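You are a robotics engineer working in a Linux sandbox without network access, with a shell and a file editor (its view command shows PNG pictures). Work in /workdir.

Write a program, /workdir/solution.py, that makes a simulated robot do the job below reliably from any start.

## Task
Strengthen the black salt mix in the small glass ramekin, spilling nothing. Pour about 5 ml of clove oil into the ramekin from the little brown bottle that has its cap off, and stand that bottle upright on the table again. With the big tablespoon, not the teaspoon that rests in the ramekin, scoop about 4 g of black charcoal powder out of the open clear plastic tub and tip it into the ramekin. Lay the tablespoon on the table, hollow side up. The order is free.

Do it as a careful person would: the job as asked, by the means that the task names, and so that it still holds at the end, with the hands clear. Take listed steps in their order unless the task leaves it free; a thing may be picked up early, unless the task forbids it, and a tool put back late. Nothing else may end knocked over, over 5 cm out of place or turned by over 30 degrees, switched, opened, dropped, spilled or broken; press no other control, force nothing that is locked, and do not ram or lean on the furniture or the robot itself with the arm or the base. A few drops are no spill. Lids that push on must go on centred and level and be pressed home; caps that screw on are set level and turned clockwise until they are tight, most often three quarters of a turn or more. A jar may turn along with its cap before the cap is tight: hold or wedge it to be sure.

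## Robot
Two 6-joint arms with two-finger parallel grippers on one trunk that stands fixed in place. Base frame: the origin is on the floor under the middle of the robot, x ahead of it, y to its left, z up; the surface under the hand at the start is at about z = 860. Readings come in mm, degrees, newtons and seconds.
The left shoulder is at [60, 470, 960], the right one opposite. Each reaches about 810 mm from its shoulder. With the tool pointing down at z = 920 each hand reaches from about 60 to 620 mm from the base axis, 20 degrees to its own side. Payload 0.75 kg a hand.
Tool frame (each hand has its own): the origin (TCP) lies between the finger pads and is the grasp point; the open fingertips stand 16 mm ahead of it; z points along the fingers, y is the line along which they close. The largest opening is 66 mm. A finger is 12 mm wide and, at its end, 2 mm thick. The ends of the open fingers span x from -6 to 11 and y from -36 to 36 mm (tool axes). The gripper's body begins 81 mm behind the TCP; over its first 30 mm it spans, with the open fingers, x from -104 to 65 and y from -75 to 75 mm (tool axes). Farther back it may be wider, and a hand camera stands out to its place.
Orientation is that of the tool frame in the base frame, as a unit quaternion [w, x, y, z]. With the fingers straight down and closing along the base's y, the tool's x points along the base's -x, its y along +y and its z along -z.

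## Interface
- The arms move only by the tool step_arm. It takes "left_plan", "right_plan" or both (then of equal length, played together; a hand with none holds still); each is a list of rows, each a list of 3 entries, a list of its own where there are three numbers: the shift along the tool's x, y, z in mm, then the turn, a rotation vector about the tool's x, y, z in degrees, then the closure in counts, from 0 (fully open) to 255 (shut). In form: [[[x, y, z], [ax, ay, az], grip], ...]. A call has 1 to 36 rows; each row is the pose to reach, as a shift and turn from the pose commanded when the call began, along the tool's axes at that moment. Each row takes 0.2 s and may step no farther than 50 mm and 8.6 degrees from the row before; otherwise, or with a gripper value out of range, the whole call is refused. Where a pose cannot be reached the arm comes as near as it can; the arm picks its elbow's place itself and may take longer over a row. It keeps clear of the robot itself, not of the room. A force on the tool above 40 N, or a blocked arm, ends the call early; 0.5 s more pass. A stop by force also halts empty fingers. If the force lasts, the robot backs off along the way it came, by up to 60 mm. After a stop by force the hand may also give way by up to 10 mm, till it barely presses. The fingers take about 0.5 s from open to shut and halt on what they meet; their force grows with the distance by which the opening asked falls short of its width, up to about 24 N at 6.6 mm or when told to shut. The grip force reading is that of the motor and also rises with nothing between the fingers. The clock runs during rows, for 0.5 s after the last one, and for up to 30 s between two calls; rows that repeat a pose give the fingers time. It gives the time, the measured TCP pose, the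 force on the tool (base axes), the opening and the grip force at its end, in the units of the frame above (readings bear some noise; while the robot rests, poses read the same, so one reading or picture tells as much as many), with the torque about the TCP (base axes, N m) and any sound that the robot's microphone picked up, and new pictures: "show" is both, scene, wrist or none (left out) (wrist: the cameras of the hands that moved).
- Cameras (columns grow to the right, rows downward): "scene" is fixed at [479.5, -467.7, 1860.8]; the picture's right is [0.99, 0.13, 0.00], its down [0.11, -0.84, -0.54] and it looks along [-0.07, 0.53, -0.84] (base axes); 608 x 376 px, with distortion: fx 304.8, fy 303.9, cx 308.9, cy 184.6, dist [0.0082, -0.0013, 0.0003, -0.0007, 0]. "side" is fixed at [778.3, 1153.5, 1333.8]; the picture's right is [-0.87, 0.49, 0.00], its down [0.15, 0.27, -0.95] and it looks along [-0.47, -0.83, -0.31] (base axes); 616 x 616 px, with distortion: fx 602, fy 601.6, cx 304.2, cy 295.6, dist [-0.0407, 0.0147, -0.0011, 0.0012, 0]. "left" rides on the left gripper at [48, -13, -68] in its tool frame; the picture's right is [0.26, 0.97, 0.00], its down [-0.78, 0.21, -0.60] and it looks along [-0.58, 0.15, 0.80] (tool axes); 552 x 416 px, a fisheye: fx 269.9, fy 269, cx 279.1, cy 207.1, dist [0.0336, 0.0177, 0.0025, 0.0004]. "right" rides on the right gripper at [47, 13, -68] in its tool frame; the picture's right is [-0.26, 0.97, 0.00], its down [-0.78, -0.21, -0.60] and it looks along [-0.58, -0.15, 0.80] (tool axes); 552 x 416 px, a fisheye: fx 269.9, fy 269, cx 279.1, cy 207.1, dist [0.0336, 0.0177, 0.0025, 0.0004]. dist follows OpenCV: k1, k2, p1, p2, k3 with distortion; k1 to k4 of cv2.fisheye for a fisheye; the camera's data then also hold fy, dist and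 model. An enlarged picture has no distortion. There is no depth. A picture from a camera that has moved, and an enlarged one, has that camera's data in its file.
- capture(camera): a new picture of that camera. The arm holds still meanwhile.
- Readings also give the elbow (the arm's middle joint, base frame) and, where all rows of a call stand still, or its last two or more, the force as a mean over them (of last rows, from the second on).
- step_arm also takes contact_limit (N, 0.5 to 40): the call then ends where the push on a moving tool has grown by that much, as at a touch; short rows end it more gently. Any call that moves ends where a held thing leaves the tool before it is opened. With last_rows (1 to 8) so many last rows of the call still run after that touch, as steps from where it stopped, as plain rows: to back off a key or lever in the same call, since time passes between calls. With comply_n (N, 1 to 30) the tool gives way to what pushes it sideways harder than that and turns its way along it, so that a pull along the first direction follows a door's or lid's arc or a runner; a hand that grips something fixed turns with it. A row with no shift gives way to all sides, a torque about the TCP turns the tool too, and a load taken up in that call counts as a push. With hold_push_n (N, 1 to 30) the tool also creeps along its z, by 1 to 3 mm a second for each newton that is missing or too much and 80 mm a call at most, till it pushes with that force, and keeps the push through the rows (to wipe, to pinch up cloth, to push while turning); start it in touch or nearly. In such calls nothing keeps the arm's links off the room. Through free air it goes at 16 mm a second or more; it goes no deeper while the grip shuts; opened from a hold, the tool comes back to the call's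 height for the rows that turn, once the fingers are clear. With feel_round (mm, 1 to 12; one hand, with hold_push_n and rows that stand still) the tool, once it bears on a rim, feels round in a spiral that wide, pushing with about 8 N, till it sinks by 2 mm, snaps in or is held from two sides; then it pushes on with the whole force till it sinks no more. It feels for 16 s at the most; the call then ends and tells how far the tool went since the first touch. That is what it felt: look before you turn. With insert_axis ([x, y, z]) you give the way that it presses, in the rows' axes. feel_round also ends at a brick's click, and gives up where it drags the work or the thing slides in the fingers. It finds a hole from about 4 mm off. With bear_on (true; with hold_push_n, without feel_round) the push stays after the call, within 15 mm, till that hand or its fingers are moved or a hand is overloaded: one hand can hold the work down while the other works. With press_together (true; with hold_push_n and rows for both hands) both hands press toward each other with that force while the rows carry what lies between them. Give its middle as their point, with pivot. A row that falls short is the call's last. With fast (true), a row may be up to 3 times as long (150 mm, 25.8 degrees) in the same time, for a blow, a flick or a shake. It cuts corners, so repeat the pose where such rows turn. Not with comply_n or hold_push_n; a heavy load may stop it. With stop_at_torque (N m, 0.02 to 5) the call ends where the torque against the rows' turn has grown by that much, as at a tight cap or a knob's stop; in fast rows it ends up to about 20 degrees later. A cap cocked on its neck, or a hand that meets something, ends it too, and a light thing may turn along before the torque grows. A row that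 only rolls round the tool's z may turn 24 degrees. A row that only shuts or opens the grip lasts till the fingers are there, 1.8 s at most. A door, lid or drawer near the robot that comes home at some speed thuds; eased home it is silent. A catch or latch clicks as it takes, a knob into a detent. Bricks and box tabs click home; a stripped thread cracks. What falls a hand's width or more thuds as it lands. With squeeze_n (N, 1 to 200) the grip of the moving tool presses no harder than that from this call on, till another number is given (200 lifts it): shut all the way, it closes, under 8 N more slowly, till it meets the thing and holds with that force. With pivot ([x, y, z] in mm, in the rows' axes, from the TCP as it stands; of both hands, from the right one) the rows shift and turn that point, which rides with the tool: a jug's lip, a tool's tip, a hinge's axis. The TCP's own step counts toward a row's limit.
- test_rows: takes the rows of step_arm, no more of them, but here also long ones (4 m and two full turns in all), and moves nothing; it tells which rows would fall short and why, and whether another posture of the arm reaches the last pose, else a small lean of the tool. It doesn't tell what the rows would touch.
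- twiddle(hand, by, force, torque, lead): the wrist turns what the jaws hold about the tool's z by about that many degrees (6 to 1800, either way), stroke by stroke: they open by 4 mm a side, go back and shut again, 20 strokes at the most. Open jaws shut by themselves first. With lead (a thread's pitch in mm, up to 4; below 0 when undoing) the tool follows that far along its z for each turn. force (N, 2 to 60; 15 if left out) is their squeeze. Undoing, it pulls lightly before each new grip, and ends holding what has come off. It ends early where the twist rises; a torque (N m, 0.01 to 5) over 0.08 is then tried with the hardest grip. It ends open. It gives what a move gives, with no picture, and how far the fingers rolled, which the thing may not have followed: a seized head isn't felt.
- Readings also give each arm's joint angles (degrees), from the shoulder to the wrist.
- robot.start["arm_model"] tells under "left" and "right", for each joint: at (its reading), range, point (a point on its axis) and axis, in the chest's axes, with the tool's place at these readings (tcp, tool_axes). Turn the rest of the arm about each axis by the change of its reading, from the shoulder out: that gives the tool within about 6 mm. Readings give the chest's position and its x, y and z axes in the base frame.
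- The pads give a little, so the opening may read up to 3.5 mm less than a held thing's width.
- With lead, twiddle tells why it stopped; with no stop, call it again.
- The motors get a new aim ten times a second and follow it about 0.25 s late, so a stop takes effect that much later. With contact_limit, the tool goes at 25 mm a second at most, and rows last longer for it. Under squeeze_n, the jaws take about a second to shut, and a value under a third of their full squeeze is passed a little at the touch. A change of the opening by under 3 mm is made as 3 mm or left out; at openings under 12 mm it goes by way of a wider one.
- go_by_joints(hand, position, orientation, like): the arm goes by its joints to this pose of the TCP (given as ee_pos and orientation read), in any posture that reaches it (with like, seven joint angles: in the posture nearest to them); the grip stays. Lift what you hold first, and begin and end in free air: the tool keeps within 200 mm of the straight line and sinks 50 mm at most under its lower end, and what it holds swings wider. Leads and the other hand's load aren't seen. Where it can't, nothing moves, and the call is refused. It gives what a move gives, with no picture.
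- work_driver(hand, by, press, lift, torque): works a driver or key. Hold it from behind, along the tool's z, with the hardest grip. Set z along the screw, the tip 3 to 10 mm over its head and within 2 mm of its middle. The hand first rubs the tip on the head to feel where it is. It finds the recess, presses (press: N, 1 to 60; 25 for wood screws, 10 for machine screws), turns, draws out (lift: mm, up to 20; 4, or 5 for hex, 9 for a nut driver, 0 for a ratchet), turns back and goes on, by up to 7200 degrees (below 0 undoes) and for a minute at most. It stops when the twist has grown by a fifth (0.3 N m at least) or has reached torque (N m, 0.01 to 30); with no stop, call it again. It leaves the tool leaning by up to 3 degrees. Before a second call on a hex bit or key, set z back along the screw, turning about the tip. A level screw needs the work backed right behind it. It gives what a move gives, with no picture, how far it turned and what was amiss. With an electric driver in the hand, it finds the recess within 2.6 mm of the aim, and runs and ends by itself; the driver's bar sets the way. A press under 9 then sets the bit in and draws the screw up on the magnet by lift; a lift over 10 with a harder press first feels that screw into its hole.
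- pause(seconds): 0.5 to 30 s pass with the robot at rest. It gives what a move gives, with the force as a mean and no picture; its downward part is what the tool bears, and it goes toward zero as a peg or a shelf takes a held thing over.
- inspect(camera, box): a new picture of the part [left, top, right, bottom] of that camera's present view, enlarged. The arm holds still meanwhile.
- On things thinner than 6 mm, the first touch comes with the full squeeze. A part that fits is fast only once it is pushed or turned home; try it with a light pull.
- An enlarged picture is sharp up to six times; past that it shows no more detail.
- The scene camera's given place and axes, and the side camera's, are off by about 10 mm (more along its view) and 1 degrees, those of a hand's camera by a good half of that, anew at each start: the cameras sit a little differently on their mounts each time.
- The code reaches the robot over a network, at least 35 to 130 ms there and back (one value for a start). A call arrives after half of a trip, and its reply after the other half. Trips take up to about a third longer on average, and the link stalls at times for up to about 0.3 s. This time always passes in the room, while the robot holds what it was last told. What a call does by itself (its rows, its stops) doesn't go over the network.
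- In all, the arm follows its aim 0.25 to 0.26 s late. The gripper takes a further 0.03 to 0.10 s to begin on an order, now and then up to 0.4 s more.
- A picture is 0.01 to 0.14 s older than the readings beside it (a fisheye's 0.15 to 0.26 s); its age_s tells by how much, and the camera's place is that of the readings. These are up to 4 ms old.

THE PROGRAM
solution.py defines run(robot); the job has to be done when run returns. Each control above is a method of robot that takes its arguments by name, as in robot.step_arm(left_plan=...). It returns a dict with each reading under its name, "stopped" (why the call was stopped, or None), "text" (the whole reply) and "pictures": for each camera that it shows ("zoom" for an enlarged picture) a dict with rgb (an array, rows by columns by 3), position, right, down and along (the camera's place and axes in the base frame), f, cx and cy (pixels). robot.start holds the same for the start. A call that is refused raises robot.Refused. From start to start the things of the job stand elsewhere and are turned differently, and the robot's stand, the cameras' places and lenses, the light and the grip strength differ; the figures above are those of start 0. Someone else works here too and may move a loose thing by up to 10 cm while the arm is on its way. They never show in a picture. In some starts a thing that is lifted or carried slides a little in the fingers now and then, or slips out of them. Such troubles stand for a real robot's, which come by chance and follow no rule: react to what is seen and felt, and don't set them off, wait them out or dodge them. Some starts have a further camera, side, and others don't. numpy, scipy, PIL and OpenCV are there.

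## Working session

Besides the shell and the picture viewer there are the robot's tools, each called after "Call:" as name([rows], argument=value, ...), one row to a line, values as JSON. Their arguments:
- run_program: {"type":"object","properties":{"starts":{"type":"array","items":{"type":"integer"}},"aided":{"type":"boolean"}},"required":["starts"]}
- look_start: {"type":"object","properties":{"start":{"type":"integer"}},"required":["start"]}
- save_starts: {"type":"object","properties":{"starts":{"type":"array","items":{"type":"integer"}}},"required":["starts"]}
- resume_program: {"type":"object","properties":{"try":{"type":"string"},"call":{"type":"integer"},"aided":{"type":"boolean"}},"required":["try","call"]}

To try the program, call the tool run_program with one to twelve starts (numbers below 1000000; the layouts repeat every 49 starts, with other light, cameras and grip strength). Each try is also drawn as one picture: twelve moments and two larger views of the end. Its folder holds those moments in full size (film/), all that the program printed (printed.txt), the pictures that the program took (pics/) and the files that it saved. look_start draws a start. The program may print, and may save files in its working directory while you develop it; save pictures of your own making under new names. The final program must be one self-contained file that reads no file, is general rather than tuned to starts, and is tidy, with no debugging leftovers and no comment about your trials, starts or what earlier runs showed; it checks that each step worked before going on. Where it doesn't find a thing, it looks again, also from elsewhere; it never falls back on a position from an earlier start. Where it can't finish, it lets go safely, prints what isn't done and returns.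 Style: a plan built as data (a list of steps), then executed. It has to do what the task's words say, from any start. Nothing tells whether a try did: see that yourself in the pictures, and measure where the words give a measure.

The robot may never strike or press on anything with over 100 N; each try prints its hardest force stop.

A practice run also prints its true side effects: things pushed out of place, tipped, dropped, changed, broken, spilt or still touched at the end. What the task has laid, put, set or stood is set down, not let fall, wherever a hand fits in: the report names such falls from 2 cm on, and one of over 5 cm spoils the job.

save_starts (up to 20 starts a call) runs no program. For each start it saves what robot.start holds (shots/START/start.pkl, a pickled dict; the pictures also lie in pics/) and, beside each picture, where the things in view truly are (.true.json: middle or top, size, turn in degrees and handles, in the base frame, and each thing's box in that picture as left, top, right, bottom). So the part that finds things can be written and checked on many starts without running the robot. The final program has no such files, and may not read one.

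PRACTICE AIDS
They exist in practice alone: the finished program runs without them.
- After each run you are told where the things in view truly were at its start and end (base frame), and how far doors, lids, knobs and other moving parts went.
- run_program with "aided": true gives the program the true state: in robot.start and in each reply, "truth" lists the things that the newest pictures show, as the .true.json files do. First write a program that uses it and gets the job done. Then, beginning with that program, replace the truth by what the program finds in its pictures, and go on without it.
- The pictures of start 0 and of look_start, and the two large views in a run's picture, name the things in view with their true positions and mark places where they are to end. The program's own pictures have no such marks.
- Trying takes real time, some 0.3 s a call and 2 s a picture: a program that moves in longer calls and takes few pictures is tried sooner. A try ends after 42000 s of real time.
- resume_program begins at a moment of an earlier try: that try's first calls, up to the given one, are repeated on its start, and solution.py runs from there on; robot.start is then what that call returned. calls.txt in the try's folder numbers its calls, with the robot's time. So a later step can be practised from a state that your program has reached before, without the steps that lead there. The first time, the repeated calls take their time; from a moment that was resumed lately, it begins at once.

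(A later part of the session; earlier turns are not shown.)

```bash
cd /workdir && cat src/a_geom.py src/b_arm.py
```

```text
import heapq
import itertools
from collections import Counter, namedtuple

import cv2
import numpy as np
from scipy import ndimage
from scipy.spatial.distance import cdist
from scipy.spatial.transform import Rotation

UP = np.array([0.0, 0.0, 1.0])


# ---------------------------------------------------------------- geometry

def unit(v):
    v = np.asarray(v, float)
    return v / np.linalg.norm(v, axis=-1, keepdims=True)


def turn(vector):
    """Rotation matrix of a rotation vector in degrees."""
    return Rotation.from_rotvec(np.asarray(vector, float), degrees=True).as_matrix()


def turn_vector(matrix):
    return Rotation.from_matrix(matrix).as_rotvec(degrees=True)


def spin(axis, degrees):
    """Rotation matrices about the x (0), y (1) or z (2) axis."""
    a, i, j = np.radians(degrees), (axis + 1) % 3, (axis + 2) % 3
    out = np.zeros(np.shape(a) + (3, 3))
    out[..., axis, axis] = 1
    out[..., i, i] = out[..., j, j] = np.cos(a)
    out[..., j, i] = np.sin(a)
    out[..., i, j] = -out[..., j, i]
    return out


def angle(y, x):
    return np.degrees(np.arctan2(y, x))


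def pose(axes=None, origin=(0, 0, 0)):
    out = np.zeros(np.shape(origin)[:-1] + (4, 4))
    out[..., :3, :3] = np.eye(3) if axes is None else axes
    out[..., :3, 3] = origin
    out[..., 3, 3] = 1
    return out


def inverse(t):
    return pose(t[:3, :3].T, -t[:3, :3].T @ t[:3, 3])


def apply(t, points):
    """Points moved by one pose, or a list of points moved by each of many poses."""
    return np.asarray(points, float) @ np.swapaxes(t[..., :3, :3], -1, -2) + (t[:3, 3] if t.ndim == 2 else t[..., None, :3, 3])


def shifted(t, shift):
    return pose(None, shift) @ t


def turned_about(t, vector, point):
    r = turn(vector)
    return pose(r, point - r @ point) @ t


def blend(a, b, share):
    r = a[:3, :3] @ turn(share * turn_vector(a[:3, :3].T @ b[:3, :3]))
    return pose(r, a[:3, 3] + share * (b[:3, 3] - a[:3, 3]))


def gap(a, b):
    """Distance in mm and angle in degrees between two poses."""
    return (np.linalg.norm(a[:3, 3] - b[:3, 3]),
            np.linalg.norm(turn_vector(a[:3, :3].T @ b[:3, :3])))


def level(heading):
    return np.array([np.cos(np.radians(heading)), np.sin(np.radians(heading)), 0.0])


def heading_of(v):
    return angle(v[1], v[0])


def wrap(degrees):
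    return (degrees + 180.0) % 360.0 - 180.0


def tool_axes(heading, pitch, roll=0.0):
    """Fingers point along heading, pitch degrees below level; roll 0 has the camera underneath."""
    return spin(2, heading) @ spin(1, 90 + pitch) @ spin(2, roll)


# ---------------------------------------------------------------- cameras

COVER_CELL = 4


class View:
    """A picture with its lens and the pose of its camera."""

    def __init__(self, picture):
        self.rgb = np.asarray(picture["rgb"], np.uint8)
        self.height, self.width = self.rgb.shape[:2]
        self.focal = np.array([picture["f"], picture.get("fy", picture["f"])], float)
        self.centre = np.array([picture["cx"], picture["cy"]], float)
        self.model = picture.get("model")
        self.dist = np.asarray(picture.get("dist", np.zeros(5)), float)
        u, _, vt = np.linalg.svd(np.column_stack([picture[k] for k in ("right", "down", "along")]))
        self.pose = pose(u @ vt, picture["position"])
        self.free = np.full((self.height // COVER_CELL + 1, self.width // COVER_CELL + 1), np.inf)

    def lens(self, local):
        """Pixels of points given in the camera's own axes."""
        x, y, z = local[..., 0], local[..., 1], local[..., 2]
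        k = self.dist
        if self.model == "fisheye":
            r = np.hypot(x, y) + 1e-9
            a = np.arctan2(r, z)
            s = a * a
            scale = a * (1 + s * (k[0] + s * (k[1] + s * (k[2] + s * k[3])))) / r
            x, y = x * scale, y * scale
        else:
            z = np.maximum(z, 0.3 * np.hypot(x, y) + 1e-6)
            x, y = x / z, y / z
            if self.model == "radial":
                s = np.minimum(x * x + y * y, 2.0)
                scale = 1 + s * (k[0] + s * (k[1] + s * k[4]))
                x, y = (x * scale + 2 * k[2] * x * y + k[3] * (s + 2 * x * x),
                        y * scale + 2 * k[3] * x * y + k[2] * (s + 2 * y * y))
        return np.stack([x, y], -1) * self.focal + self.centre

    def pixels(self, points):
        return self.lens(apply(inverse(self.pose), points))

    def rays(self, pixels):
        pixels = np.asarray(pixels, float)
        m = (pixels - self.centre) / self.focal
        if self.model == "fisheye":
            r = np.linalg.norm(m, axis=-1, keepdims=True) + 1e-9
            table = np.linspace(0, 1.6, 400)
            bent = table * np.polyval(np.r_[self.dist[3::-1], 1.0], table ** 2)
            a = np.interp(r, bent, table)
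            local = np.concatenate([m / r * np.sin(a), np.cos(a)], -1)
        else:
            if self.model == "radial":
                m = cv2.undistortPoints(m.reshape(-1, 1, 2), np.eye(3), self.dist).reshape(m.shape)
            local = unit(np.concatenate([m, np.ones_like(m[..., :1])], -1))
        return local @ self.pose[:3, :3].T

    def on_plane(self, pixels, z):
        rays = self.rays(pixels)
        return self.pose[:3, 3] + rays * (z - self.pose[2, 3]) / rays[..., 2:]

    def inside(self, pixels, margin=0):
        u, v = pixels[..., 0], pixels[..., 1]
        return (u >= margin) & (v >= margin) & (u <= self.width - 1 - margin) & (v <= self.height - 1 - margin)

    def cover(self, centres, radii):
        """Notes how far the camera sees in each direction before one of these balls is in the way."""
        away = centres - self.pose[:3, 3]
        far = np.linalg.norm(away, axis=1)
        keep = far > radii + 15
        rays = self.rays((np.indices(self.free.shape)[::-1].transpose(1, 2, 0) + 0.5) * COVER_CELL)
        hit = rays @ away[keep].T > np.sqrt(far[keep] ** 2 - (radii[keep] + 1) ** 2)
        self.free = np.minimum(self.free, np.where(hit, far[keep], np.inf).min(-1))

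    def sees(self, points):
        """Pixels of points, and which of them lie in the picture uncovered."""
        pixels = self.pixels(points)
        cell = (np.clip(pixels, 0, [self.width - 1, self.height - 1]) / COVER_CELL).astype(int)
        far = np.linalg.norm(points - self.pose[:3, 3], axis=-1)
        return pixels, self.inside(pixels, 3) & (far < self.free[cell[..., 1], cell[..., 0]])


# ---------------------------------------------------------------- kinematics

class Kinematics:
    """Closed-form model of one arm, with its measures taken from the robot's own description."""

    def __init__(self, start, side):
        model = start["arm_model"][side]
        points = np.array(model["point"]) + start["chest position"]
        self.shoulder = points[1]
        self.upper = np.linalg.norm(points[3] - points[1])
        self.fore = np.linalg.norm(points[5] - points[3])
        self.hand = np.linalg.norm(np.array(model["tcp"]) + start["chest position"] - points[5])
        mirror, upper = np.sign(model["axis"][0][2]), points[3] - points[1]
        self.lean = angle(upper[2], upper @ level(mirror * model["at"][0])) + model["at"][1]
        self.signs = np.array([mirror, 1, 1, 1, mirror, 1, mirror])
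        self.limits = np.array(model["range"], float)

    def chain(self, joints):
        """The elbow's place and the tool's pose, for one set of joint angles or many."""
        q = np.asarray(joints) * self.signs
        base = spin(2, q[..., 0])
        elbow = self.shoulder + self.upper * (base @ spin(1, q[..., 1] - self.lean))[..., 0]
        fore = base @ spin(1, q[..., 1] + q[..., 3])
        axes = fore @ spin(2, q[..., 4]) @ spin(1, q[..., 5]) @ spin(2, q[..., 6])
        return elbow, pose(axes, elbow + self.fore * fore[..., 2] + self.hand * axes[..., 2])

    def forward(self, joints):
        return self.chain(joints)[1]

    def solve(self, target, bent=1, roll=None):
        """Joint angles for tool poses, the wrist bent one way (1) or the other (-1), or with a given forearm roll."""
        w = target[..., :3, 3] - self.hand * target[..., :3, 2] - self.shoulder
        far = np.linalg.norm(w, axis=-1)
        bend = np.arccos(np.clip((far ** 2 - self.upper ** 2 - self.fore ** 2) / (2 * self.upper * self.fore), -1, 1))
        rise = np.arcsin(w[..., 2] / far) + np.arctan2(self.fore * np.sin(bend), self.upper + self.fore * np.cos(bend))
        yaw, slope, lift = angle(w[..., 1], w[..., 0]), 90 + np.degrees(bend - rise), self.lean - np.degrees(rise)
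        m = spin(1, -slope) @ spin(2, -yaw) @ target[..., :3, :3]
        roll = angle(bent * m[..., 1, 2], bent * m[..., 0, 2]) if roll is None else roll * self.signs[4]
        m = spin(2, -roll) @ m
        pitch = angle(m[..., 0, 2], m[..., 2, 2])
        m = spin(1, -pitch) @ m
        twist = angle(m[..., 1, 0] - m[..., 0, 1], m[..., 0, 0] + m[..., 1, 1])
        return self.signs * np.stack([yaw, lift, 0 * yaw, slope - lift, roll, pitch, twist], -1)


# ---------------------------------------------------------------- arms

TABLE = 860.0


class Trouble(Exception):
    """A step did not work."""


class Stopped(Trouble):
    """The robot ended a move early."""


# The hand as balls (x, y, z, radius) in the tool's axes; a finger's y counts from its pad.
FINGER = np.array([(2, 1, 11.5, 5), (0, 4, 0, 9), (-9, 9, -15, 9), (6, 9, -15, 9), (-14, 13, -30, 11), (8, 13, -30, 11),
                   (-19, 17, -47, 14), (16, 17, -47, 14), (0, 15, -65, 22)])
PALM = np.array([(x, y, -88, 17) for x in (-20, 7) for y in range(-63, 64, 21)]
                + [(33, 17, -84, 18), (49, 17, -83, 18), (-12, 0, -118, 34), (-58, 0, -118, 30), (-96, 0, -118, 32)], float)
WRIST = np.array([(0, 0, -155, 43), (0, 0, -195, 46)], float)


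class Link:
    """The robot and its newest readings."""

    def __init__(self, robot):
        self.robot, self.reply = robot, robot.start


class Arm:
    """Moves one arm through true poses, allowing for its joints' offsets, sag and friction."""

    def __init__(self, link, side):
        self.link, self.robot, self.side = link, link.robot, side
        self.kin = Kinematics(self.robot.start, side)
        self.outward = np.sign(self.kin.shoulder[1])
        self.offsets = np.zeros(7)
        self.base = np.eye(4)
        self.mount = np.eye(4)
        self.sense = np.zeros(7)
        self.learnt = {-1: np.zeros(7), 1: np.zeros(7)}
        self.command = self.kin.forward(self.joints - self.droop(self.joints, self.sense))
        self.grip, self.load = 0, ()
        self.lens = self.robot.start["pictures"][side]
        self.seat = inverse(self.read_pose()) @ View(self.lens).pose

    def reading(self, name):
        return np.array(self.link.reply[f"{self.side}_{name}"], float)

    @property
    def joints(self):
        return self.reading("joint angles")

    @property
    def pose(self):
        return self.correction(self.joints) @ self.read_pose()

    @property
    def camera(self):
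        """The pose of the hand's camera in the tool's axes."""
        return self.seat @ self.mount

    def read_pose(self):
        return pose(Rotation.from_quat(np.roll(self.reading("orientation"), -1)).as_matrix(), self.reading("ee_pos"))

    def forward(self, joints):
        return self.base @ self.kin.forward(joints + self.offsets)

    def correction(self, joints):
        return self.forward(joints) @ inverse(self.kin.forward(joints))

    def solve(self, target, bent=1):
        """Joint readings that put the tool at true poses."""
        return self.kin.solve(inverse(self.base) @ target, bent) - self.offsets

    def room(self, q):
        """Degrees left to the nearest joint limit or to the stretched elbow."""
        room = np.minimum(q - self.kin.limits[:, 0], self.kin.limits[:, 1] - q)
        return np.minimum(np.delete(room, 2, -1).min(-1) - 3, q[..., 3] - 24)

    def follow(self, target, near):
        """Joint readings next to given ones; a nearly straight wrist gives up some yaw rather than spin round."""
        options = [near + wrap(self.solve(target, bent) - near) for bent in (1, -1)]
        q = min(options, key=lambda option: abs(option[4] - near[4]))
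        most = 1.0 + 0.12 * q[5] ** 2
        if abs(q[4] - near[4]) > most:
            roll = near[4] + np.clip(q[4] - near[4], -most, most) + self.offsets[4]
            local = aim = inverse(self.base) @ target
            for _ in range(5):
                q = self.kin.solve(aim, roll=roll)
                aim = shifted(aim, 0.7 * (local - self.kin.forward(q))[:3, 3])
            q = near + wrap(q - self.offsets - near)
        return q

    def hand(self, load):
        finger = FINGER + [0, self.reading("width") / 2, 0, 0]
        return np.vstack([np.reshape(load, (-1, 4)), finger, finger * [1, -1, 1, 1], PALM * [1, -self.outward, 1, 1], WRIST])

    def balls(self, q, load=()):
        """Centres and radii of balls that fill the load, the hand and the arm at these joint readings."""
        hand = self.hand(load)
        elbow, tool = self.kin.chain(q + self.offsets)
        elbow, wrist = elbow[..., None, :], apply(tool, [(0, 0, -self.kin.hand)])
        share = np.linspace(1 / 7, 1, 7)[:, None]
        corner = wrist + 1.2 * (elbow - wrist)
        centres = [apply(tool, hand[:, :3]), wrist + share * (corner - wrist), corner + share * (self.kin.shoulder - corner)]
        return apply(self.base, np.concatenate(centres, -2)), np.r_[hand[:, 3], [42] * 7, [50] * 7]

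    def droop(self, q, sense):
        """By how much each joint rests off its command after moving in the given sense."""
        kin, t = self.kin, self.kin.forward(q)
        out = level(q[0] * kin.signs[0])
        wrist = t[:3, 3] - kin.hand * t[:3, 2] - kin.shoulder
        elbow = kin.upper * np.cos(np.radians(q[1] - kin.lean))
        fore = unit(wrist - elbow * out + kin.upper * np.sin(np.radians(q[1] - kin.lean)) * UP)
        hand = np.cross(UP, 0.88 * t[:3, 2] - 0.09 * t[:3, 0])
        hand_out = hand @ np.cross(UP, out)
        load_shoulder = 0.00917 * elbow + 0.0125 * wrist @ out + hand_out
        load_elbow = 0.0125 * (wrist @ out - elbow) + hand_out
        hinge = np.cross(fore, t[:3, 2])
        sag = np.array([0, 0.2 + 0.16 * load_shoulder, 0, 0.085 * load_elbow, 0.48 * hand @ fore * kin.signs[4],
                        0.38 * hand @ hinge / (np.linalg.norm(hinge) + 1e-6), 0])
        friction = np.array([0.17, 0.48 + 0.088 * abs(load_shoulder), 0, 0.45, 0.23, 0.26, 0.28])
        return sag - sense * friction + ((1 + sense) * self.learnt[1] + (1 - sense) * self.learnt[-1]) / 2

    def line(self, targets, step=25.0, degrees=7.0, since=None):
        """Joint readings along straight stretches through the target poses."""
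        rows = [self.joints if since is None else since]
        a = self.forward(rows[0])
        for b in targets:
            far, swung = gap(a, b)
            count = int(max(far / step, swung / degrees, 1) + 0.9)
            for i in range(count):
                rows.append(self.follow(blend(a, b, (i + 1) / count), rows[-1]))
                if self.room(rows[-1]) < -2:
                    raise Trouble(f"the {self.side} arm cannot reach a pose on its way")
            a = b
        return rows[1:]

    def play(self, rows, **options):
        """Run through joint readings, one a row, leading each joint by its sag and friction."""
        aims, rest, sense, previous = [], self.joints, self.sense.copy(), self.command
        travelled = np.zeros(7)
        for q in rows:
            moving = np.abs(q - rest) > np.where(np.sign(q - rest) == sense, 0.0, 0.09)
            travelled = np.where(moving & (np.sign(q - rest) != sense), 0, travelled) + moving * np.abs(q - rest)
            sense = np.where(moving, np.sign(q - rest), sense)
            rest = np.where(moving, q, rest)
            lead = np.clip(rest - self.droop(rest, sense), self.kin.limits[:, 0], self.kin.limits[:, 1])
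            aim = self.kin.forward(lead)
            far, swung = gap(previous, aim)
            count = int(max(far / 45, swung / 8.3)) + 1
            aims += [blend(previous, aim, (i + 1) / count) for i in range(count)]
            previous = aim
        self.send(aims, **options)
        self.sense = sense
        miss = np.clip(self.joints - rest, -0.5, 0.5)
        for way in (-1, 1):
            learn = (sense == way) & (travelled > 0.05) & (np.abs(self.joints - rest).max() < 1.0)
            self.learnt[way] = np.clip(self.learnt[way] + 0.5 * miss * learn, -0.8, 0.8)

    def send(self, aims, **options):
        for first in range(0, len(aims), 36):
            part, back = aims[first:first + 36], inverse(self.command)
            plan = [[(back @ t)[:3, 3].tolist(), turn_vector((back @ t)[:3, :3]).tolist(), int(self.grip)] for t in part]
            self.link.reply = self.robot.step_arm(**{self.side + "_plan": plan}, **options)
            self.command = part[-1]
            if self.link.reply["stopped"]:
                self.sense = np.zeros(7)
                self.command = self.kin.forward(self.joints - self.droop(self.joints, self.sense))
                raise Stopped(f"the {self.side} arm stopped: {self.link.reply['stopped']}")

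    def move(self, *targets, step=25.0, degrees=7.0, **options):
        self.play(self.line(targets, step, degrees), **options)

    def ease(self, target):
        """Comes to rest at a pose, ever more slowly."""
        start = self.pose
        far = max(gap(start, target)[0], 1.0)
        self.move(*[blend(target, start, left / far) for left in (16, 10, 6, 3, 1, 0) if left < far], step=12)
        self.rest()

    def rest(self):
        """Take the lead off the joints, so that friction holds them still."""
        self.sense = np.zeros(7)
        self.send([self.kin.forward(self.joints - self.droop(self.joints, self.sense))])

    def swing(self, goal, since=None, step=40.0, degrees=7.5):
        """Joint readings along a straight line in joint space."""
        since = self.joints if since is None else since
        probes = [self.kin.forward(since + (goal - since) * s) for s in np.linspace(0, 1, 9)]
        far, swung = np.max([gap(a, b) for a, b in zip(probes, probes[1:])], 0) * 8
        count = int(max(far / step, swung / degrees, np.abs(goal - since).max() / 10)) + 1
        return [since + (goal - since) * (i + 1) / count for i in range(count)]

    def open_to(self, width, **options):
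        self.grip = int(np.clip(round(255 * (1 - width / 66.0)), 0, 255))
        self.send([self.command] * 3, **options)

    def view(self, picture):
        """A picture of this hand's camera, placed where the camera truly is."""
        view = View(picture)
        view.arm, view.joints, view.read = self, self.joints, view.pose
        view.pose = self.correction(view.joints) @ view.read @ self.mount
        return view

    def look(self):
        return self.view(self.robot.capture(camera=self.side)["pictures"][self.side])

    def outlook(self):
        """The camera's present field of view, without taking a picture."""
        view = self.view(self.lens)
        view.pose = self.pose @ self.camera
        return view


class FixedCamera:
    """The scene camera, with the same ways of looking as a hand's."""

    def __init__(self, robot, name):
        self.robot, self.side = robot, name
        self.mount = np.eye(4)

    def correction(self, joints):
        return np.eye(4)

    def view(self, picture):
        view = View(picture)
        view.arm, view.joints, view.read = self, None, view.pose
        view.pose = view.read @ self.mount
        return view

    def look(self):
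        return self.view(self.robot.capture(camera=self.side)["pictures"][self.side])

    def outlook(self):
        return self.view(self.robot.start["pictures"][self.side])
```

```bash
cd /workdir && cat src/c_calib.py src/d_shapes.py src/e_vision.py
```

```text
# ---------------------------------------------------------------- self-calibration on the table's grain

def table_grid(near, far, aside, cell):
    return np.stack(np.meshgrid(np.arange(near, far, cell), np.arange(-aside, aside, cell), [TABLE], indexing="ij"), -1)[:, :, 0]


GRAIN_CELL = 1.5
GRAIN_GRID = table_grid(200, 830, 560, GRAIN_CELL)


def blur(image, sigma):
    return cv2.GaussianBlur(image, (0, 0), sigma)


def sample(image, pixels):
    """The image's values at pixel places of any shape."""
    flat = np.asarray(pixels, np.float32).reshape(-1, 2)
    padded = np.concatenate([flat, np.zeros((-len(flat) % 512, 2), np.float32)]).reshape(-1, 512, 2)
    out = cv2.remap(image, padded, None, cv2.INTER_LINEAR, borderMode=cv2.BORDER_REPLICATE)
    return out.reshape(-1, *image.shape[2:])[:len(flat)].reshape(*np.shape(pixels)[:-1], *image.shape[2:])


def grain(view):
    """The wood's grain in a view, laid flat on the table, and where it shows."""
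    pixels = view.pixels(GRAIN_GRID)
    flat = sample(view.rgb.astype(np.float32), pixels)
    away = GRAIN_GRID - view.pose[:3, 3]
    coarse = (away ** 2).sum(-1) / np.abs(away[..., 2]) / view.focal[0]
    wood = (flat[..., 0] > 0.6 * np.percentile(view.rgb[..., 0], 85)) & (flat[..., 0] - flat[..., 2] > 25)
    wood &= view.inside(pixels, 2) & (coarse < 3.2)
    wood = cv2.erode(wood.astype(np.uint8), np.ones((5, 5))).astype(np.float32)
    shade = (flat[..., 1] + flat[..., 2]) * wood
    fine = (blur(shade, 0.7) / (blur(wood, 0.7) + 1e-3) - blur(shade, 4) / (blur(wood, 4) + 1e-3)) * wood
    return fine / np.sqrt(blur(fine * fine, 8) / (blur(wood, 8) + 1e-3) + 4), wood


def match_grain(first, second, search, half=16):
    """Pairs of table points at which two flattened views show the same grain."""
    covers = [cv2.blur(mask, (2 * half, 2 * half))[half:-half:half, half:-half:half] for _, mask in (first, second)]
    places = half * (1 + np.argwhere((covers[0] > 0.85) & (covers[1] > 0.7)))
    padded, found = np.pad(second[0], search), []
    for i, j in places[::1 + len(places) // 120]:
        score = cv2.matchTemplate(padded[i - half:i + half + 2 * search, j - half:j + half + 2 * search],
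                                  first[0][i - half:i + half, j - half:j + half], cv2.TM_CCORR_NORMED)
        _, best, _, (x, y) = cv2.minMaxLoc(score)
        if best < 0.55 or min(x, y) == 0 or max(x, y) == 2 * search:
            continue
        c = score[y - 1:y + 2, x - 1:x + 2].astype(float)
        cross = (c[2, 2] + c[0, 0] - c[2, 0] - c[0, 2]) / 4
        curve = np.array([[c[2, 1] + c[0, 1] - 2 * best, cross], [cross, c[1, 2] + c[1, 0] - 2 * best]])
        fine = np.clip(np.linalg.pinv(-curve) @ [c[2, 1] - c[0, 1], c[1, 2] - c[1, 0]] / 2, -1, 1)
        found.append([i, j, i + y - search + fine[0], j + x - search + fine[1]])
    if len(found) < 12:
        return None
    found = np.array(found) - 0.5
    _, agree = cv2.findHomography(found[:, :2], found[:, 2:], cv2.RANSAC, 2.0 if search > 8 else 1.0)
    if agree is None or agree.sum() < 12 or agree.mean() < 0.3:
        return None
    found = found[agree[:, 0] > 0]
    return [GRAIN_GRID[0, 0] + GRAIN_CELL * np.pad(part, ((0, 0), (0, 1))) for part in (found[:, :2], found[:, 2:])]


def nudge(values):
    return pose(turn(values[:3]), values[3:6])


def landing(camera, rays):
    """Where rays given in a camera's axes meet the table."""
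    rays = rays @ camera[:3, :3].T
    return (camera[:2, 3] + rays[:, :2] * (TABLE - camera[2, 3]) / rays[:, 2:]).ravel()


class Calibration:
    """Finds the joints' offsets and the cameras' true mounts that make all views agree on the table's grain."""

    ARM_SPREAD = [0.7, 0.4, 0.4, 3, 1.5, 2] + [1, 1, 1, 5, 5, 9] + [0.4, 0.4, 3, 3, 3]
    FIXED_SPREAD = [1.5, 1.5, 1.5, 10, 10, 18]
    VIEW_SPREAD = np.array([0.04, 0.04, 0.04, 0.25, 0.25, 0.25])

    def __init__(self, arms, fixed):
        self.arms, self.fixed = arms, fixed
        self.spread = np.array(self.ARM_SPREAD * len(arms) + self.FIXED_SPREAD)
        self.values = np.zeros(len(self.spread))

    def install(self, values, views=()):
        """Sets the arms and cameras by these values and returns the poses that they give to the views."""
        parts = np.split(values, len(self.ARM_SPREAD) * np.arange(1, len(self.arms) + 1))
        for arm, p in zip(self.arms, parts):
            arm.offsets = np.insert(p[:6], 2, 0.0)
            arm.mount = nudge(p[6:12])
            arm.base = turned_about(pose(None, p[14:17]), [p[12], p[13], 0], arm.kin.shoulder)
        self.fixed.mount = nudge(parts[-1])
        return [view.arm.correction(view.joints) @ view.read @ view.arm.mount for view in views]

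    @staticmethod
    def link(views, search):
        grains = [grain(view) for view in views]
        masks = np.array([mask[::6, ::6].ravel() for _, mask in grains])
        overlap = masks @ masks.T * (1 - np.eye(len(views)))
        links = []
        for pair in sorted({tuple(sorted((i, j))) for i in range(len(views)) for j in np.argsort(-overlap[i])[:9] if i != j}):
            points = match_grain(grains[pair[0]], grains[pair[1]], search)
            if points is not None:
                links.append([(i, apply(inverse(views[i].pose), p)) for i, p in zip(pair, points)])
        return links

    def improve(self, views, links, slack, soft):
        """One robust Gauss-Newton step on the values and on each view's own slack."""
        count, misses = len(views), []
        normal, pull = np.zeros((6 * count, 6 * count)), np.zeros(6 * count)
        probes = [nudge(1e-3 * e) for e in np.eye(6)]
        for ends in links:
            spots = [landing(views[i].pose, rays) for i, rays in ends]
            slopes = np.stack([sign * (landing(views[i].pose @ probe, rays) - spot) * 1e3
                               for (i, rays), spot, sign in zip(ends, spots, (1, -1)) for probe in probes], 1)
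            miss = spots[0] - spots[1]
            misses.append(np.hypot(miss[::2], miss[1::2]))
            weight = 1 / (1 + (np.repeat(misses[-1], 2) / soft) ** 2)
            columns = np.concatenate([6 * i + np.arange(6) for i, _ in ends])
            normal[np.ix_(columns, columns)] += slopes.T @ (slopes * weight[:, None])
            pull[columns] += slopes.T @ (miss * weight)
        backs = np.array([inverse(t) for t in self.install(self.values, views)])
        moves = [backs @ self.install(self.values + 1e-3 * e, views) for e in np.eye(len(self.values))]
        chain = np.column_stack([np.c_[turn_vector(m[:, :3, :3]), m[:, :3, 3]].ravel() * 1e3 for m in moves] + [np.eye(6 * count)])
        stray = np.mean((slack / self.VIEW_SPREAD) ** 2, 1, keepdims=True)
        prior = np.r_[1 / self.spread ** 2, (1 / self.VIEW_SPREAD ** 2 / (1 + stray / 3)).ravel()]
        step = np.linalg.solve(chain.T @ normal @ chain + np.diag(prior), chain.T @ pull + prior * np.r_[self.values, slack.ravel()])
        self.values -= step[:len(self.values)]
        slack -= step[len(self.values):].reshape(-1, 6)
        for view, t, own in zip(views, self.install(self.values, views), slack):
            view.pose = t @ nudge(own)
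        return np.median(np.concatenate(misses))

    def fit(self, views):
        """Returns the median miss in mm and the views that fit the others."""
        slack = np.zeros((len(views), 6))
        for search, soft in ((40, 4.0), (16, 1.5), (5, 0.7)):
            links = self.link(views, search)
            if not links:
                raise Trouble("the cameras do not agree on the table")
            for scale in (8, 3, 1, 1, 1, 1):
                miss = self.improve(views, links, slack, soft * scale)
        tied = {i for ends in links for i, _ in ends}
        return miss, [v for i, v in enumerate(views) if i in tied and np.abs(slack[i] / self.VIEW_SPREAD).max() < 10]


def enlarge(view, point, radius):
    """A new, enlarged picture of what lies within the radius of a point, by a camera that has not moved since."""
    ring = np.linspace(0, 2 * np.pi, 12)
    towards = unit(point - view.pose[:3, 3])
    across = unit(np.cross(towards, view.pose[:3, 1]))
    pixels = view.pixels(point + radius * (np.outer(np.cos(ring), across) + np.outer(np.sin(ring), np.cross(towards, across))))
    low = np.clip(np.floor(pixels.min(0)), 0, [view.width - 30, view.height - 30])
    high = np.clip(np.ceil(pixels.max(0)), low + 30, [view.width, view.height])
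    reply = view.arm.robot.inspect(camera=view.arm.side, box=[int(v) for v in (*low, *high)])
    return view.arm.view(reply["pictures"]["zoom"])


SURVEY = [  # x, y towards the arm's own side, height over the table, heading towards the middle, pitch, roll
    (330, 350, 290, 0, 97, 0),
    (390, 200, 280, 15, 91, 0),
    (380, 60, 250, 30, 78, 0),
    (390, 90, 190, -25, 72, 0),
    (470, 110, 200, 100, 68, 15),
    (520, 290, 210, 115, 76, 0),
    (440, 190, 190, 35, 48, 125),
    (420, 210, 190, 35, 58, -130),
]


def survey_pose(arm, x, y, height, heading, pitch, roll):
    return pose(tool_axes(-arm.outward * heading, pitch, -arm.outward * roll), [x, arm.outward * y, TABLE + height])


# ---------------------------------------------------------------- shapes, each a list of convex pieces

def circle(radius, z, count=32):
    a = np.linspace(0, 2 * np.pi, count, endpoint=False)
    return np.column_stack([radius * np.cos(a), radius * np.sin(a), np.full(count, float(z))])


def lofted(sections):
    return [np.vstack(pair) for pair in zip(sections, sections[1:])]


def spoon_section(along, half_width, top, depth):
    a = np.linspace(0, np.pi, 9)
    return np.column_stack([np.full(9, along), half_width * np.cos(a), top - depth * np.sin(a)])


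# The tablespoon as it lies on the table, x towards its tip: place, half width, height of the top, depth.
SPOON_PROFILE = np.array([
    (-99.5, 4.8, 2.4, 2), (-96, 6.1, 2.2, 2), (-84, 6.1, 2.0, 2), (-70, 5.9, 2.9, 2), (-55, 5.5, 5.0, 2.2),
    (-35, 4.7, 8.5, 2.3), (-15, 3.8, 12.0, 2.4), (5, 3.0, 15.6, 2.5), (17, 2.6, 17.5, 2.5), (25, 2.7, 18.1, 2.5),
    (31, 3.1, 17.5, 2.5), (36, 4.0, 15.6, 2.5), (38, 7.8, 14.8, 4.5), (42, 13.2, 14.2, 8), (48, 17.8, 13.7, 10.8),
    (56, 20.6, 13.4, 12.7), (65, 21.2, 13.3, 13.3), (75, 19.7, 13.5, 12.6), (85, 16.0, 13.9, 10.3),
    (93, 11.3, 14.4, 7.2), (97, 7.8, 14.7, 4.8), (99.5, 4.5, 15.0, 2)])
SPOON = lofted([spoon_section(*row) for row in SPOON_PROFILE])
SPOON_TIP = np.array([99.5, 0.0, 15.0])
SPOON_BOWL = np.array([67.0, 0.0, 13.5])

BOTTLE_RADIUS, BOTTLE_HEIGHT = 13.0, 60.0
BOTTLE = [np.vstack([circle(11.5, 0), circle(13, 2), circle(13, 37), circle(7.7, 43.5)]),
          np.vstack([circle(7.7, 43), circle(7.7, 59.7)])]

RAMEKIN_RADIUS, RAMEKIN_HEIGHT = 43.0, 38.0
RAMEKIN = [np.vstack([circle(37, 0, 48), circle(40.5, 4, 48), circle(43, 33, 48), circle(42.7, 37.5, 48)])]

# The teaspoon's handle, x outwards from the ramekin's middle, in the same terms as the tablespoon.
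TEASPOON_PROFILE = np.array([(14, 2.2, 34, 2), (29, 2.4, 39, 2), (44, 3.0, 43, 2), (58, 3.6, 46.5, 2), (72, 4.2, 50.5, 2),
                             (87, 4.7, 56, 2), (102, 4.6, 63, 2)])
TEASPOON = lofted([spoon_section(*row) for row in TEASPOON_PROFILE[2:]])

TUB_RADIUS, TUB_HEIGHT, TUB_RING_HEIGHT = 46.3, 84.0, 70.0
TUB_RING = lofted([np.array([(43.6, 0, 68.6), (46.3, 0, 68.6), (46.3, 0, 71.4), (43.6, 0, 71.4)]) @ turn([0, 0, a]).T
                   for a in range(0, 361, 10)])


def placed(x, y, heading=0.0):
    return pose(turn([0, 0, heading]), [x, y, TABLE])


# ---------------------------------------------------------------- finding things

def fill(mask, pixels):
    cv2.fillConvexPoly(mask, cv2.convexHull(np.round(np.clip(pixels, -4000, 4000) * 8).astype(np.int32)), 1, shift=3)


def outline(view, shape, place, spacing):
    """Points of a shape that lie on its silhouette in a view, with the outward normals in the picture."""
    mask = np.zeros((view.height, view.width), np.uint8)
    points, normals = [], []
    corners = np.split(view.pixels(apply(place, np.vstack(shape))), np.cumsum([len(piece) for piece in shape])[:-1])
    for piece, pixels in zip(shape, corners):
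        fill(mask, pixels)
        a = cv2.convexHull(pixels.astype(np.float32), returnPoints=False)[:, 0]
        b = np.roll(a, -1)
        lengths = np.linalg.norm(piece[b] - piece[a], axis=1) + 1e-9
        ends = np.cumsum(lengths)
        stations = np.arange(spacing / 2, ends[-1], spacing)
        k = np.searchsorted(ends, stations)
        points.append(piece[b[k]] + (piece[a[k]] - piece[b[k]]) * ((ends[k] - stations) / lengths[k])[:, None])
        normals.append(unit((pixels[b[k]] - pixels[a[k]])[:, ::-1] * [1, -1] + 1e-9))
    points, normals = np.vstack(points), np.vstack(normals)
    pixels, keep = view.sees(apply(place, points))
    keep &= sample(mask, pixels + 1.6 * normals) == 0
    return points[keep], normals[keep]


def edge_profiles(view, shape, place, frame, reach, steps):
    """How much the picture looks like a thing's edge along each normal of its outline, and how a move shifts that."""
    points, normals = outline(view, shape, place, 3.0)
    if len(points) < 8:
        return None
    points = apply(place, points)
    pixels = view.pixels(points)
    scale = view.focal[0] / np.linalg.norm(points.mean(0) - view.pose[:3, 3])
    pitch = 2 * reach * scale / (steps - 1)
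    span = max(pitch, 0.8, 0.5 * scale)
    image = blur(view.rgb.astype(np.float32), 0.6 * span)
    line = pixels[:, None] + normals[:, None] * ((np.arange(steps) - steps // 2) * pitch)[:, None]
    out, aside = normals[:, None] * span, normals[:, None, ::-1] * [1, -1] * max(scale, 1.0)
    change = sum(sample(image, line + out + k * aside) - sample(image, line - out + k * aside) for k in (-1, 0, 1)) / 3
    if shape is TUB_RING:
        strength = np.maximum(-change[..., 2], 0)
    else:
        strength = np.maximum(change[..., 0] - change[..., 2], 0) + 0.25 * np.linalg.norm(change, axis=-1)
    response = strength / (20 + 0.7 * ndimage.maximum_filter1d(strength, int(4 * span / pitch) | 1, axis=1)
                           + 0.3 * strength.max(1, keepdims=True))
    local = apply(inverse(frame), points)
    slopes = np.stack([((view.pixels(apply(frame @ nudge(0.01 * e), local)) - pixels) * normals).sum(1)
                       for e in np.eye(6)], 1) * 100 / pitch
    return response, slopes, np.full(len(points), min(scale, 3.0))


def fit_shape(views, shape, guess, spread, about=None, reaches=(9.0, 3.0, 1.5)):
    """The pose near a guess at which a shape's outline lies on the pictures' edges, and the share of it that does.

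    spread gives the likely turn and shift from the guess, in the axes of the frame `about`.
    """
    about = guess if about is None else about
    spread = np.asarray(spread, float)
    random = np.random.default_rng(0)
    best, width, steps, support = np.zeros(6), spread.copy(), 41, 0.0
    for reach in reaches:
        frame = about @ nudge(best)
        parts = [edge_profiles(view, shape, frame @ inverse(about) @ guess, frame, reach, steps) for view in views]
        parts = [part for part in parts if part is not None]
        if not parts:
            return guess, 0.0
        response, slopes, weight = (np.concatenate(group) for group in zip(*parts))
        response = np.pad(response.astype(np.float32), ((0, 0), (1, 1)))
        rows = np.arange(len(response), dtype=np.float32)
        mean, scatter = np.zeros(6), np.diag(width)
        for count, smooth in ((1500, 1.5), (500, 1.0), (400, 0.7), (300, 0.3), (300, 0.3), (300, 0.3)):
            trials = np.vstack([mean, mean + random.standard_normal((count, len(scatter))) @ scatter])
            columns = (trials @ slopes.T + steps // 2 + 1).astype(np.float32)
            values = cv2.remap(ndimage.gaussian_filter1d(response, smooth, axis=1), columns,
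                               np.tile(rows, (len(trials), 1)), cv2.INTER_LINEAR) @ weight / weight.sum()
            order = np.argsort(0.002 * (((best + trials) / (spread + 1e-9)) ** 2).sum(1) - values)[:25]
            mean, support = trials[order[0]], values[order[0]]
            scatter = (trials[order] - mean) / 5
        best = best + mean
        width = np.minimum(spread, 0.25 * reach / np.sqrt(np.mean((slopes * 2 * reach / steps) ** 2, 0) + 1e-9) / 2)
    return about @ nudge(best) @ inverse(about) @ guess, float(support)


PLAN_CELL = 3.0
PLAN_GRID = table_grid(130, 900, 720, PLAN_CELL)
ROOM_GRID = table_grid(130, 1250, 1100, 10.0)


def traits(view):
    """For each pixel, how far it is unlike wood, dark, a thin white line, and glaring."""
    rgb = view.rgb.astype(np.float32)
    bright = np.percentile(rgb[..., 0], 85)
    warmth = rgb[..., 0] - rgb[..., 2]
    usual = np.median(warmth[rgb[..., 0] > 0.75 * bright])
    size = int(np.clip(view.focal[0] * 9 / (view.pose[2, 3] - TABLE), 5, 31)) | 1
    line = cv2.morphologyEx(rgb[..., 2], cv2.MORPH_TOPHAT, np.ones((size, size)))
    return np.clip(np.dstack([(0.8 - warmth / max(usual, 60)) / 0.35, (0.6 - rgb[..., 0] / bright) / 0.2,
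                              (line - 15) / 35, (rgb[..., 0] / bright - 0.72) / 0.12]), 0, 1).astype(np.float32)


class Plan:
    """What several views agree on in level slices over the table."""

    def __init__(self, views):
        self.views = [(view, traits(view)) for view in views]
        self.slices = {}

    def at(self, height):
        if height not in self.slices:
            total, count = 0.0, 0.15
            for view, image in self.views:
                pixels, seen = view.sees(PLAN_GRID + height * UP)
                total, count = total + sample(image, pixels) * seen[..., None], count + seen[..., None]
            self.slices[height] = ((total / count) ** 2).astype(np.float32)
        return self.slices[height]

    def ring(self, trait, height, inner, outer):
        half = int(outer / PLAN_CELL) + 1
        radius = np.hypot(*np.mgrid[-half:half + 1, -half:half + 1]) * PLAN_CELL
        kernel = ((radius >= inner) & (radius <= outer)).astype(np.float32)
        return cv2.filter2D(self.at(height)[..., trait], -1, kernel / kernel.sum())

    def probe(self, height, offsets):
        image = np.ascontiguousarray(self.at(height)[..., 0])
        return sum(cv2.warpAffine(image, np.array([[1, 0, -y / PLAN_CELL], [0, 1, -x / PLAN_CELL]]), image.shape[::-1])
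                   for x, y in offsets) / len(offsets)

    def tub(self):
        return self.ring(2, 70, 43.2, 46.7) * (0.3 + self.ring(1, 14, 0, 28)), None

    def ramekin(self):
        clear = (1 - self.ring(0, 14, 52, 62)) * (1 - self.ring(1, 80, 0, 25))
        return self.ring(1, 14, 12, 33) * clear - 2 * self.ring(2, 70, 43.2, 46.7), None

    def bottle(self):
        body = np.minimum(self.ring(0, 14, 0, 9), self.ring(1, 42, 0, 6)) * self.ring(1, 54, 0, 4)
        return body * (1 - self.ring(0, 54, 15, 21)) * (1 - self.ring(1, 14, 21, 27)), None

    def spoon(self):
        scores, headings = [], np.arange(0, 360, 4)
        for heading in headings:
            def part(height, points):
                return self.probe(height, np.array(points) @ turn([0, 0, heading])[:2, :2].T)

            handle = np.minimum(part(3, [(-88, 0), (-72, 0), (-56, 0)]), 0.2 + part(14, [(-15, 0), (0, 0), (15, 0)]))
            beside = np.maximum(*[part(3, [(-80, y), (-50, y), (-20, y), (10, y)]) for y in (-16, 16)])
            bowl = part(14, [(50, 0), (66, 12), (66, -12), (86, 0)])
            scores.append(np.maximum(handle - beside, 0) * bowl * (1 - part(14, [(66, 34), (66, -34), (113, 0)])))
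        return np.max(scores, 0), headings[np.argmax(scores, 0)]

    def candidates(self, name, corners):
        """Places on the table that look like a thing, with their scores, the best first."""
        score, headings = getattr(self, name)()
        score = score * (inset(PLAN_GRID, corners) > 5)
        peaks = np.argwhere((score == ndimage.maximum_filter(score, 15)) & (score > max(0.02, 0.3 * score.max())))
        peaks = sorted(map(tuple, peaks), key=lambda k: -score[k])
        return [(placed(*PLAN_GRID[k][:2], 0.0 if headings is None else headings[k]), score[k]) for k in peaks]

    def teaspoon_headings(self, ramekin):
        """The likeliest headings of a handle that sticks out of the ramekin."""
        headings = np.arange(0, 360, 2)
        points = ramekin[:3, 3] + (TEASPOON_PROFILE[3:, :3] * [0.96, 0, 1]) @ spin(2, -headings)
        total, count = 0.0, 0.3
        for view, image in self.views:
            pixels, seen = view.sees(points)
            total, count = total + sample(image[..., 0], pixels) * seen, count + seen
        score = ndimage.white_tophat((total / count).mean(1), 11, mode="wrap")
        peaks = np.flatnonzero(score == ndimage.maximum_filter1d(score, 9, mode="wrap"))
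        return headings[peaks[np.argsort(-score[peaks])[:3]]]

    def bare(self):
        """The share of the views that show bare wood at each place."""
        wood, count = 0.0, 1.0
        for view, image in self.views:
            pixels, seen = view.sees(ROOM_GRID)
            unlike, dark, _, _ = np.moveaxis(sample(image, pixels), -1, 0)
            wood, count = wood + (1 - unlike) * (1 - dark) * seen, count + seen
        return wood / count

    def table(self):
        """The corners of the table's top."""
        parts, count = ndimage.label(ndimage.binary_opening(self.bare() > 0.35, iterations=2))
        if not count:
            raise Trouble("the table is not to be seen")
        top = ROOM_GRID[parts == 1 + np.argmax(np.bincount(parts.ravel())[1:])]
        return cv2.boxPoints(cv2.minAreaRect(top[:, :2].astype(np.float32)))

    def heights(self, corners):
        """How high things may stand wherever the views agree that something hides the table."""
        tops = np.zeros(ROOM_GRID.shape[:2])
        for height, top in ((10, 50), (50, 90), (90, 300)):
            total, count = 0.0, 0.5
            for view, image in self.views:
                pixels, seen = view.sees(ROOM_GRID + height * UP)
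                unlike, _, _, glare = np.moveaxis(sample(image, pixels), -1, 0)
                eye = view.pose[:3, 3]
                seen &= inset(eye + (ROOM_GRID - eye) * (eye[2] - TABLE) / max(eye[2] - TABLE - height, 1), corners) > 15
                total, count = total + unlike * (1 - glare) * seen, count + seen
            borne = ndimage.binary_dilation(tops > 0, iterations=3) | (height < 20)
            tops[(total / count > 0.7) & borne & (inset(ROOM_GRID, corners) > 10)] = top
        return tops


def inset(points, corners):
    """How far points lie inside a convex outline."""
    inward = unit(np.roll(corners, -1, 0) - corners)[:, ::-1] * [-1, 1]
    inward *= np.sign(inward[0] @ (corners[2] - corners[0]))
    return ((points[..., None, :2] - corners) * inward).sum(-1).min(-1)


SHAPES = {"teaspoon": TEASPOON, "tub": TUB_RING, "ramekin": RAMEKIN, "bottle": BOTTLE, "spoon": SPOON}


def agreement(views, name, place):
    """How well the views show a thing there, each being allowed to be off by a millimetre or two."""
    shares = [fit_shape([view], SHAPES[name], place, [0, 0, 0.3, 1.2, 1.2, 1.2], reaches=(3.0,))[1] for view in views]
    return float(np.mean([share for share in shares if share] or 0.0))


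def fit_on_table(views, name, guess):
    for _ in range(3):
        place, _ = fit_shape(views, SHAPES[name], guess, [0, 0, 2.4 * (name == "spoon"), 4, 4, 0], reaches=(9.0, 3.0))
        if gap(place, guess)[0] < 3:
            break
        guess = place
    return place, agreement(views, name, place)
```

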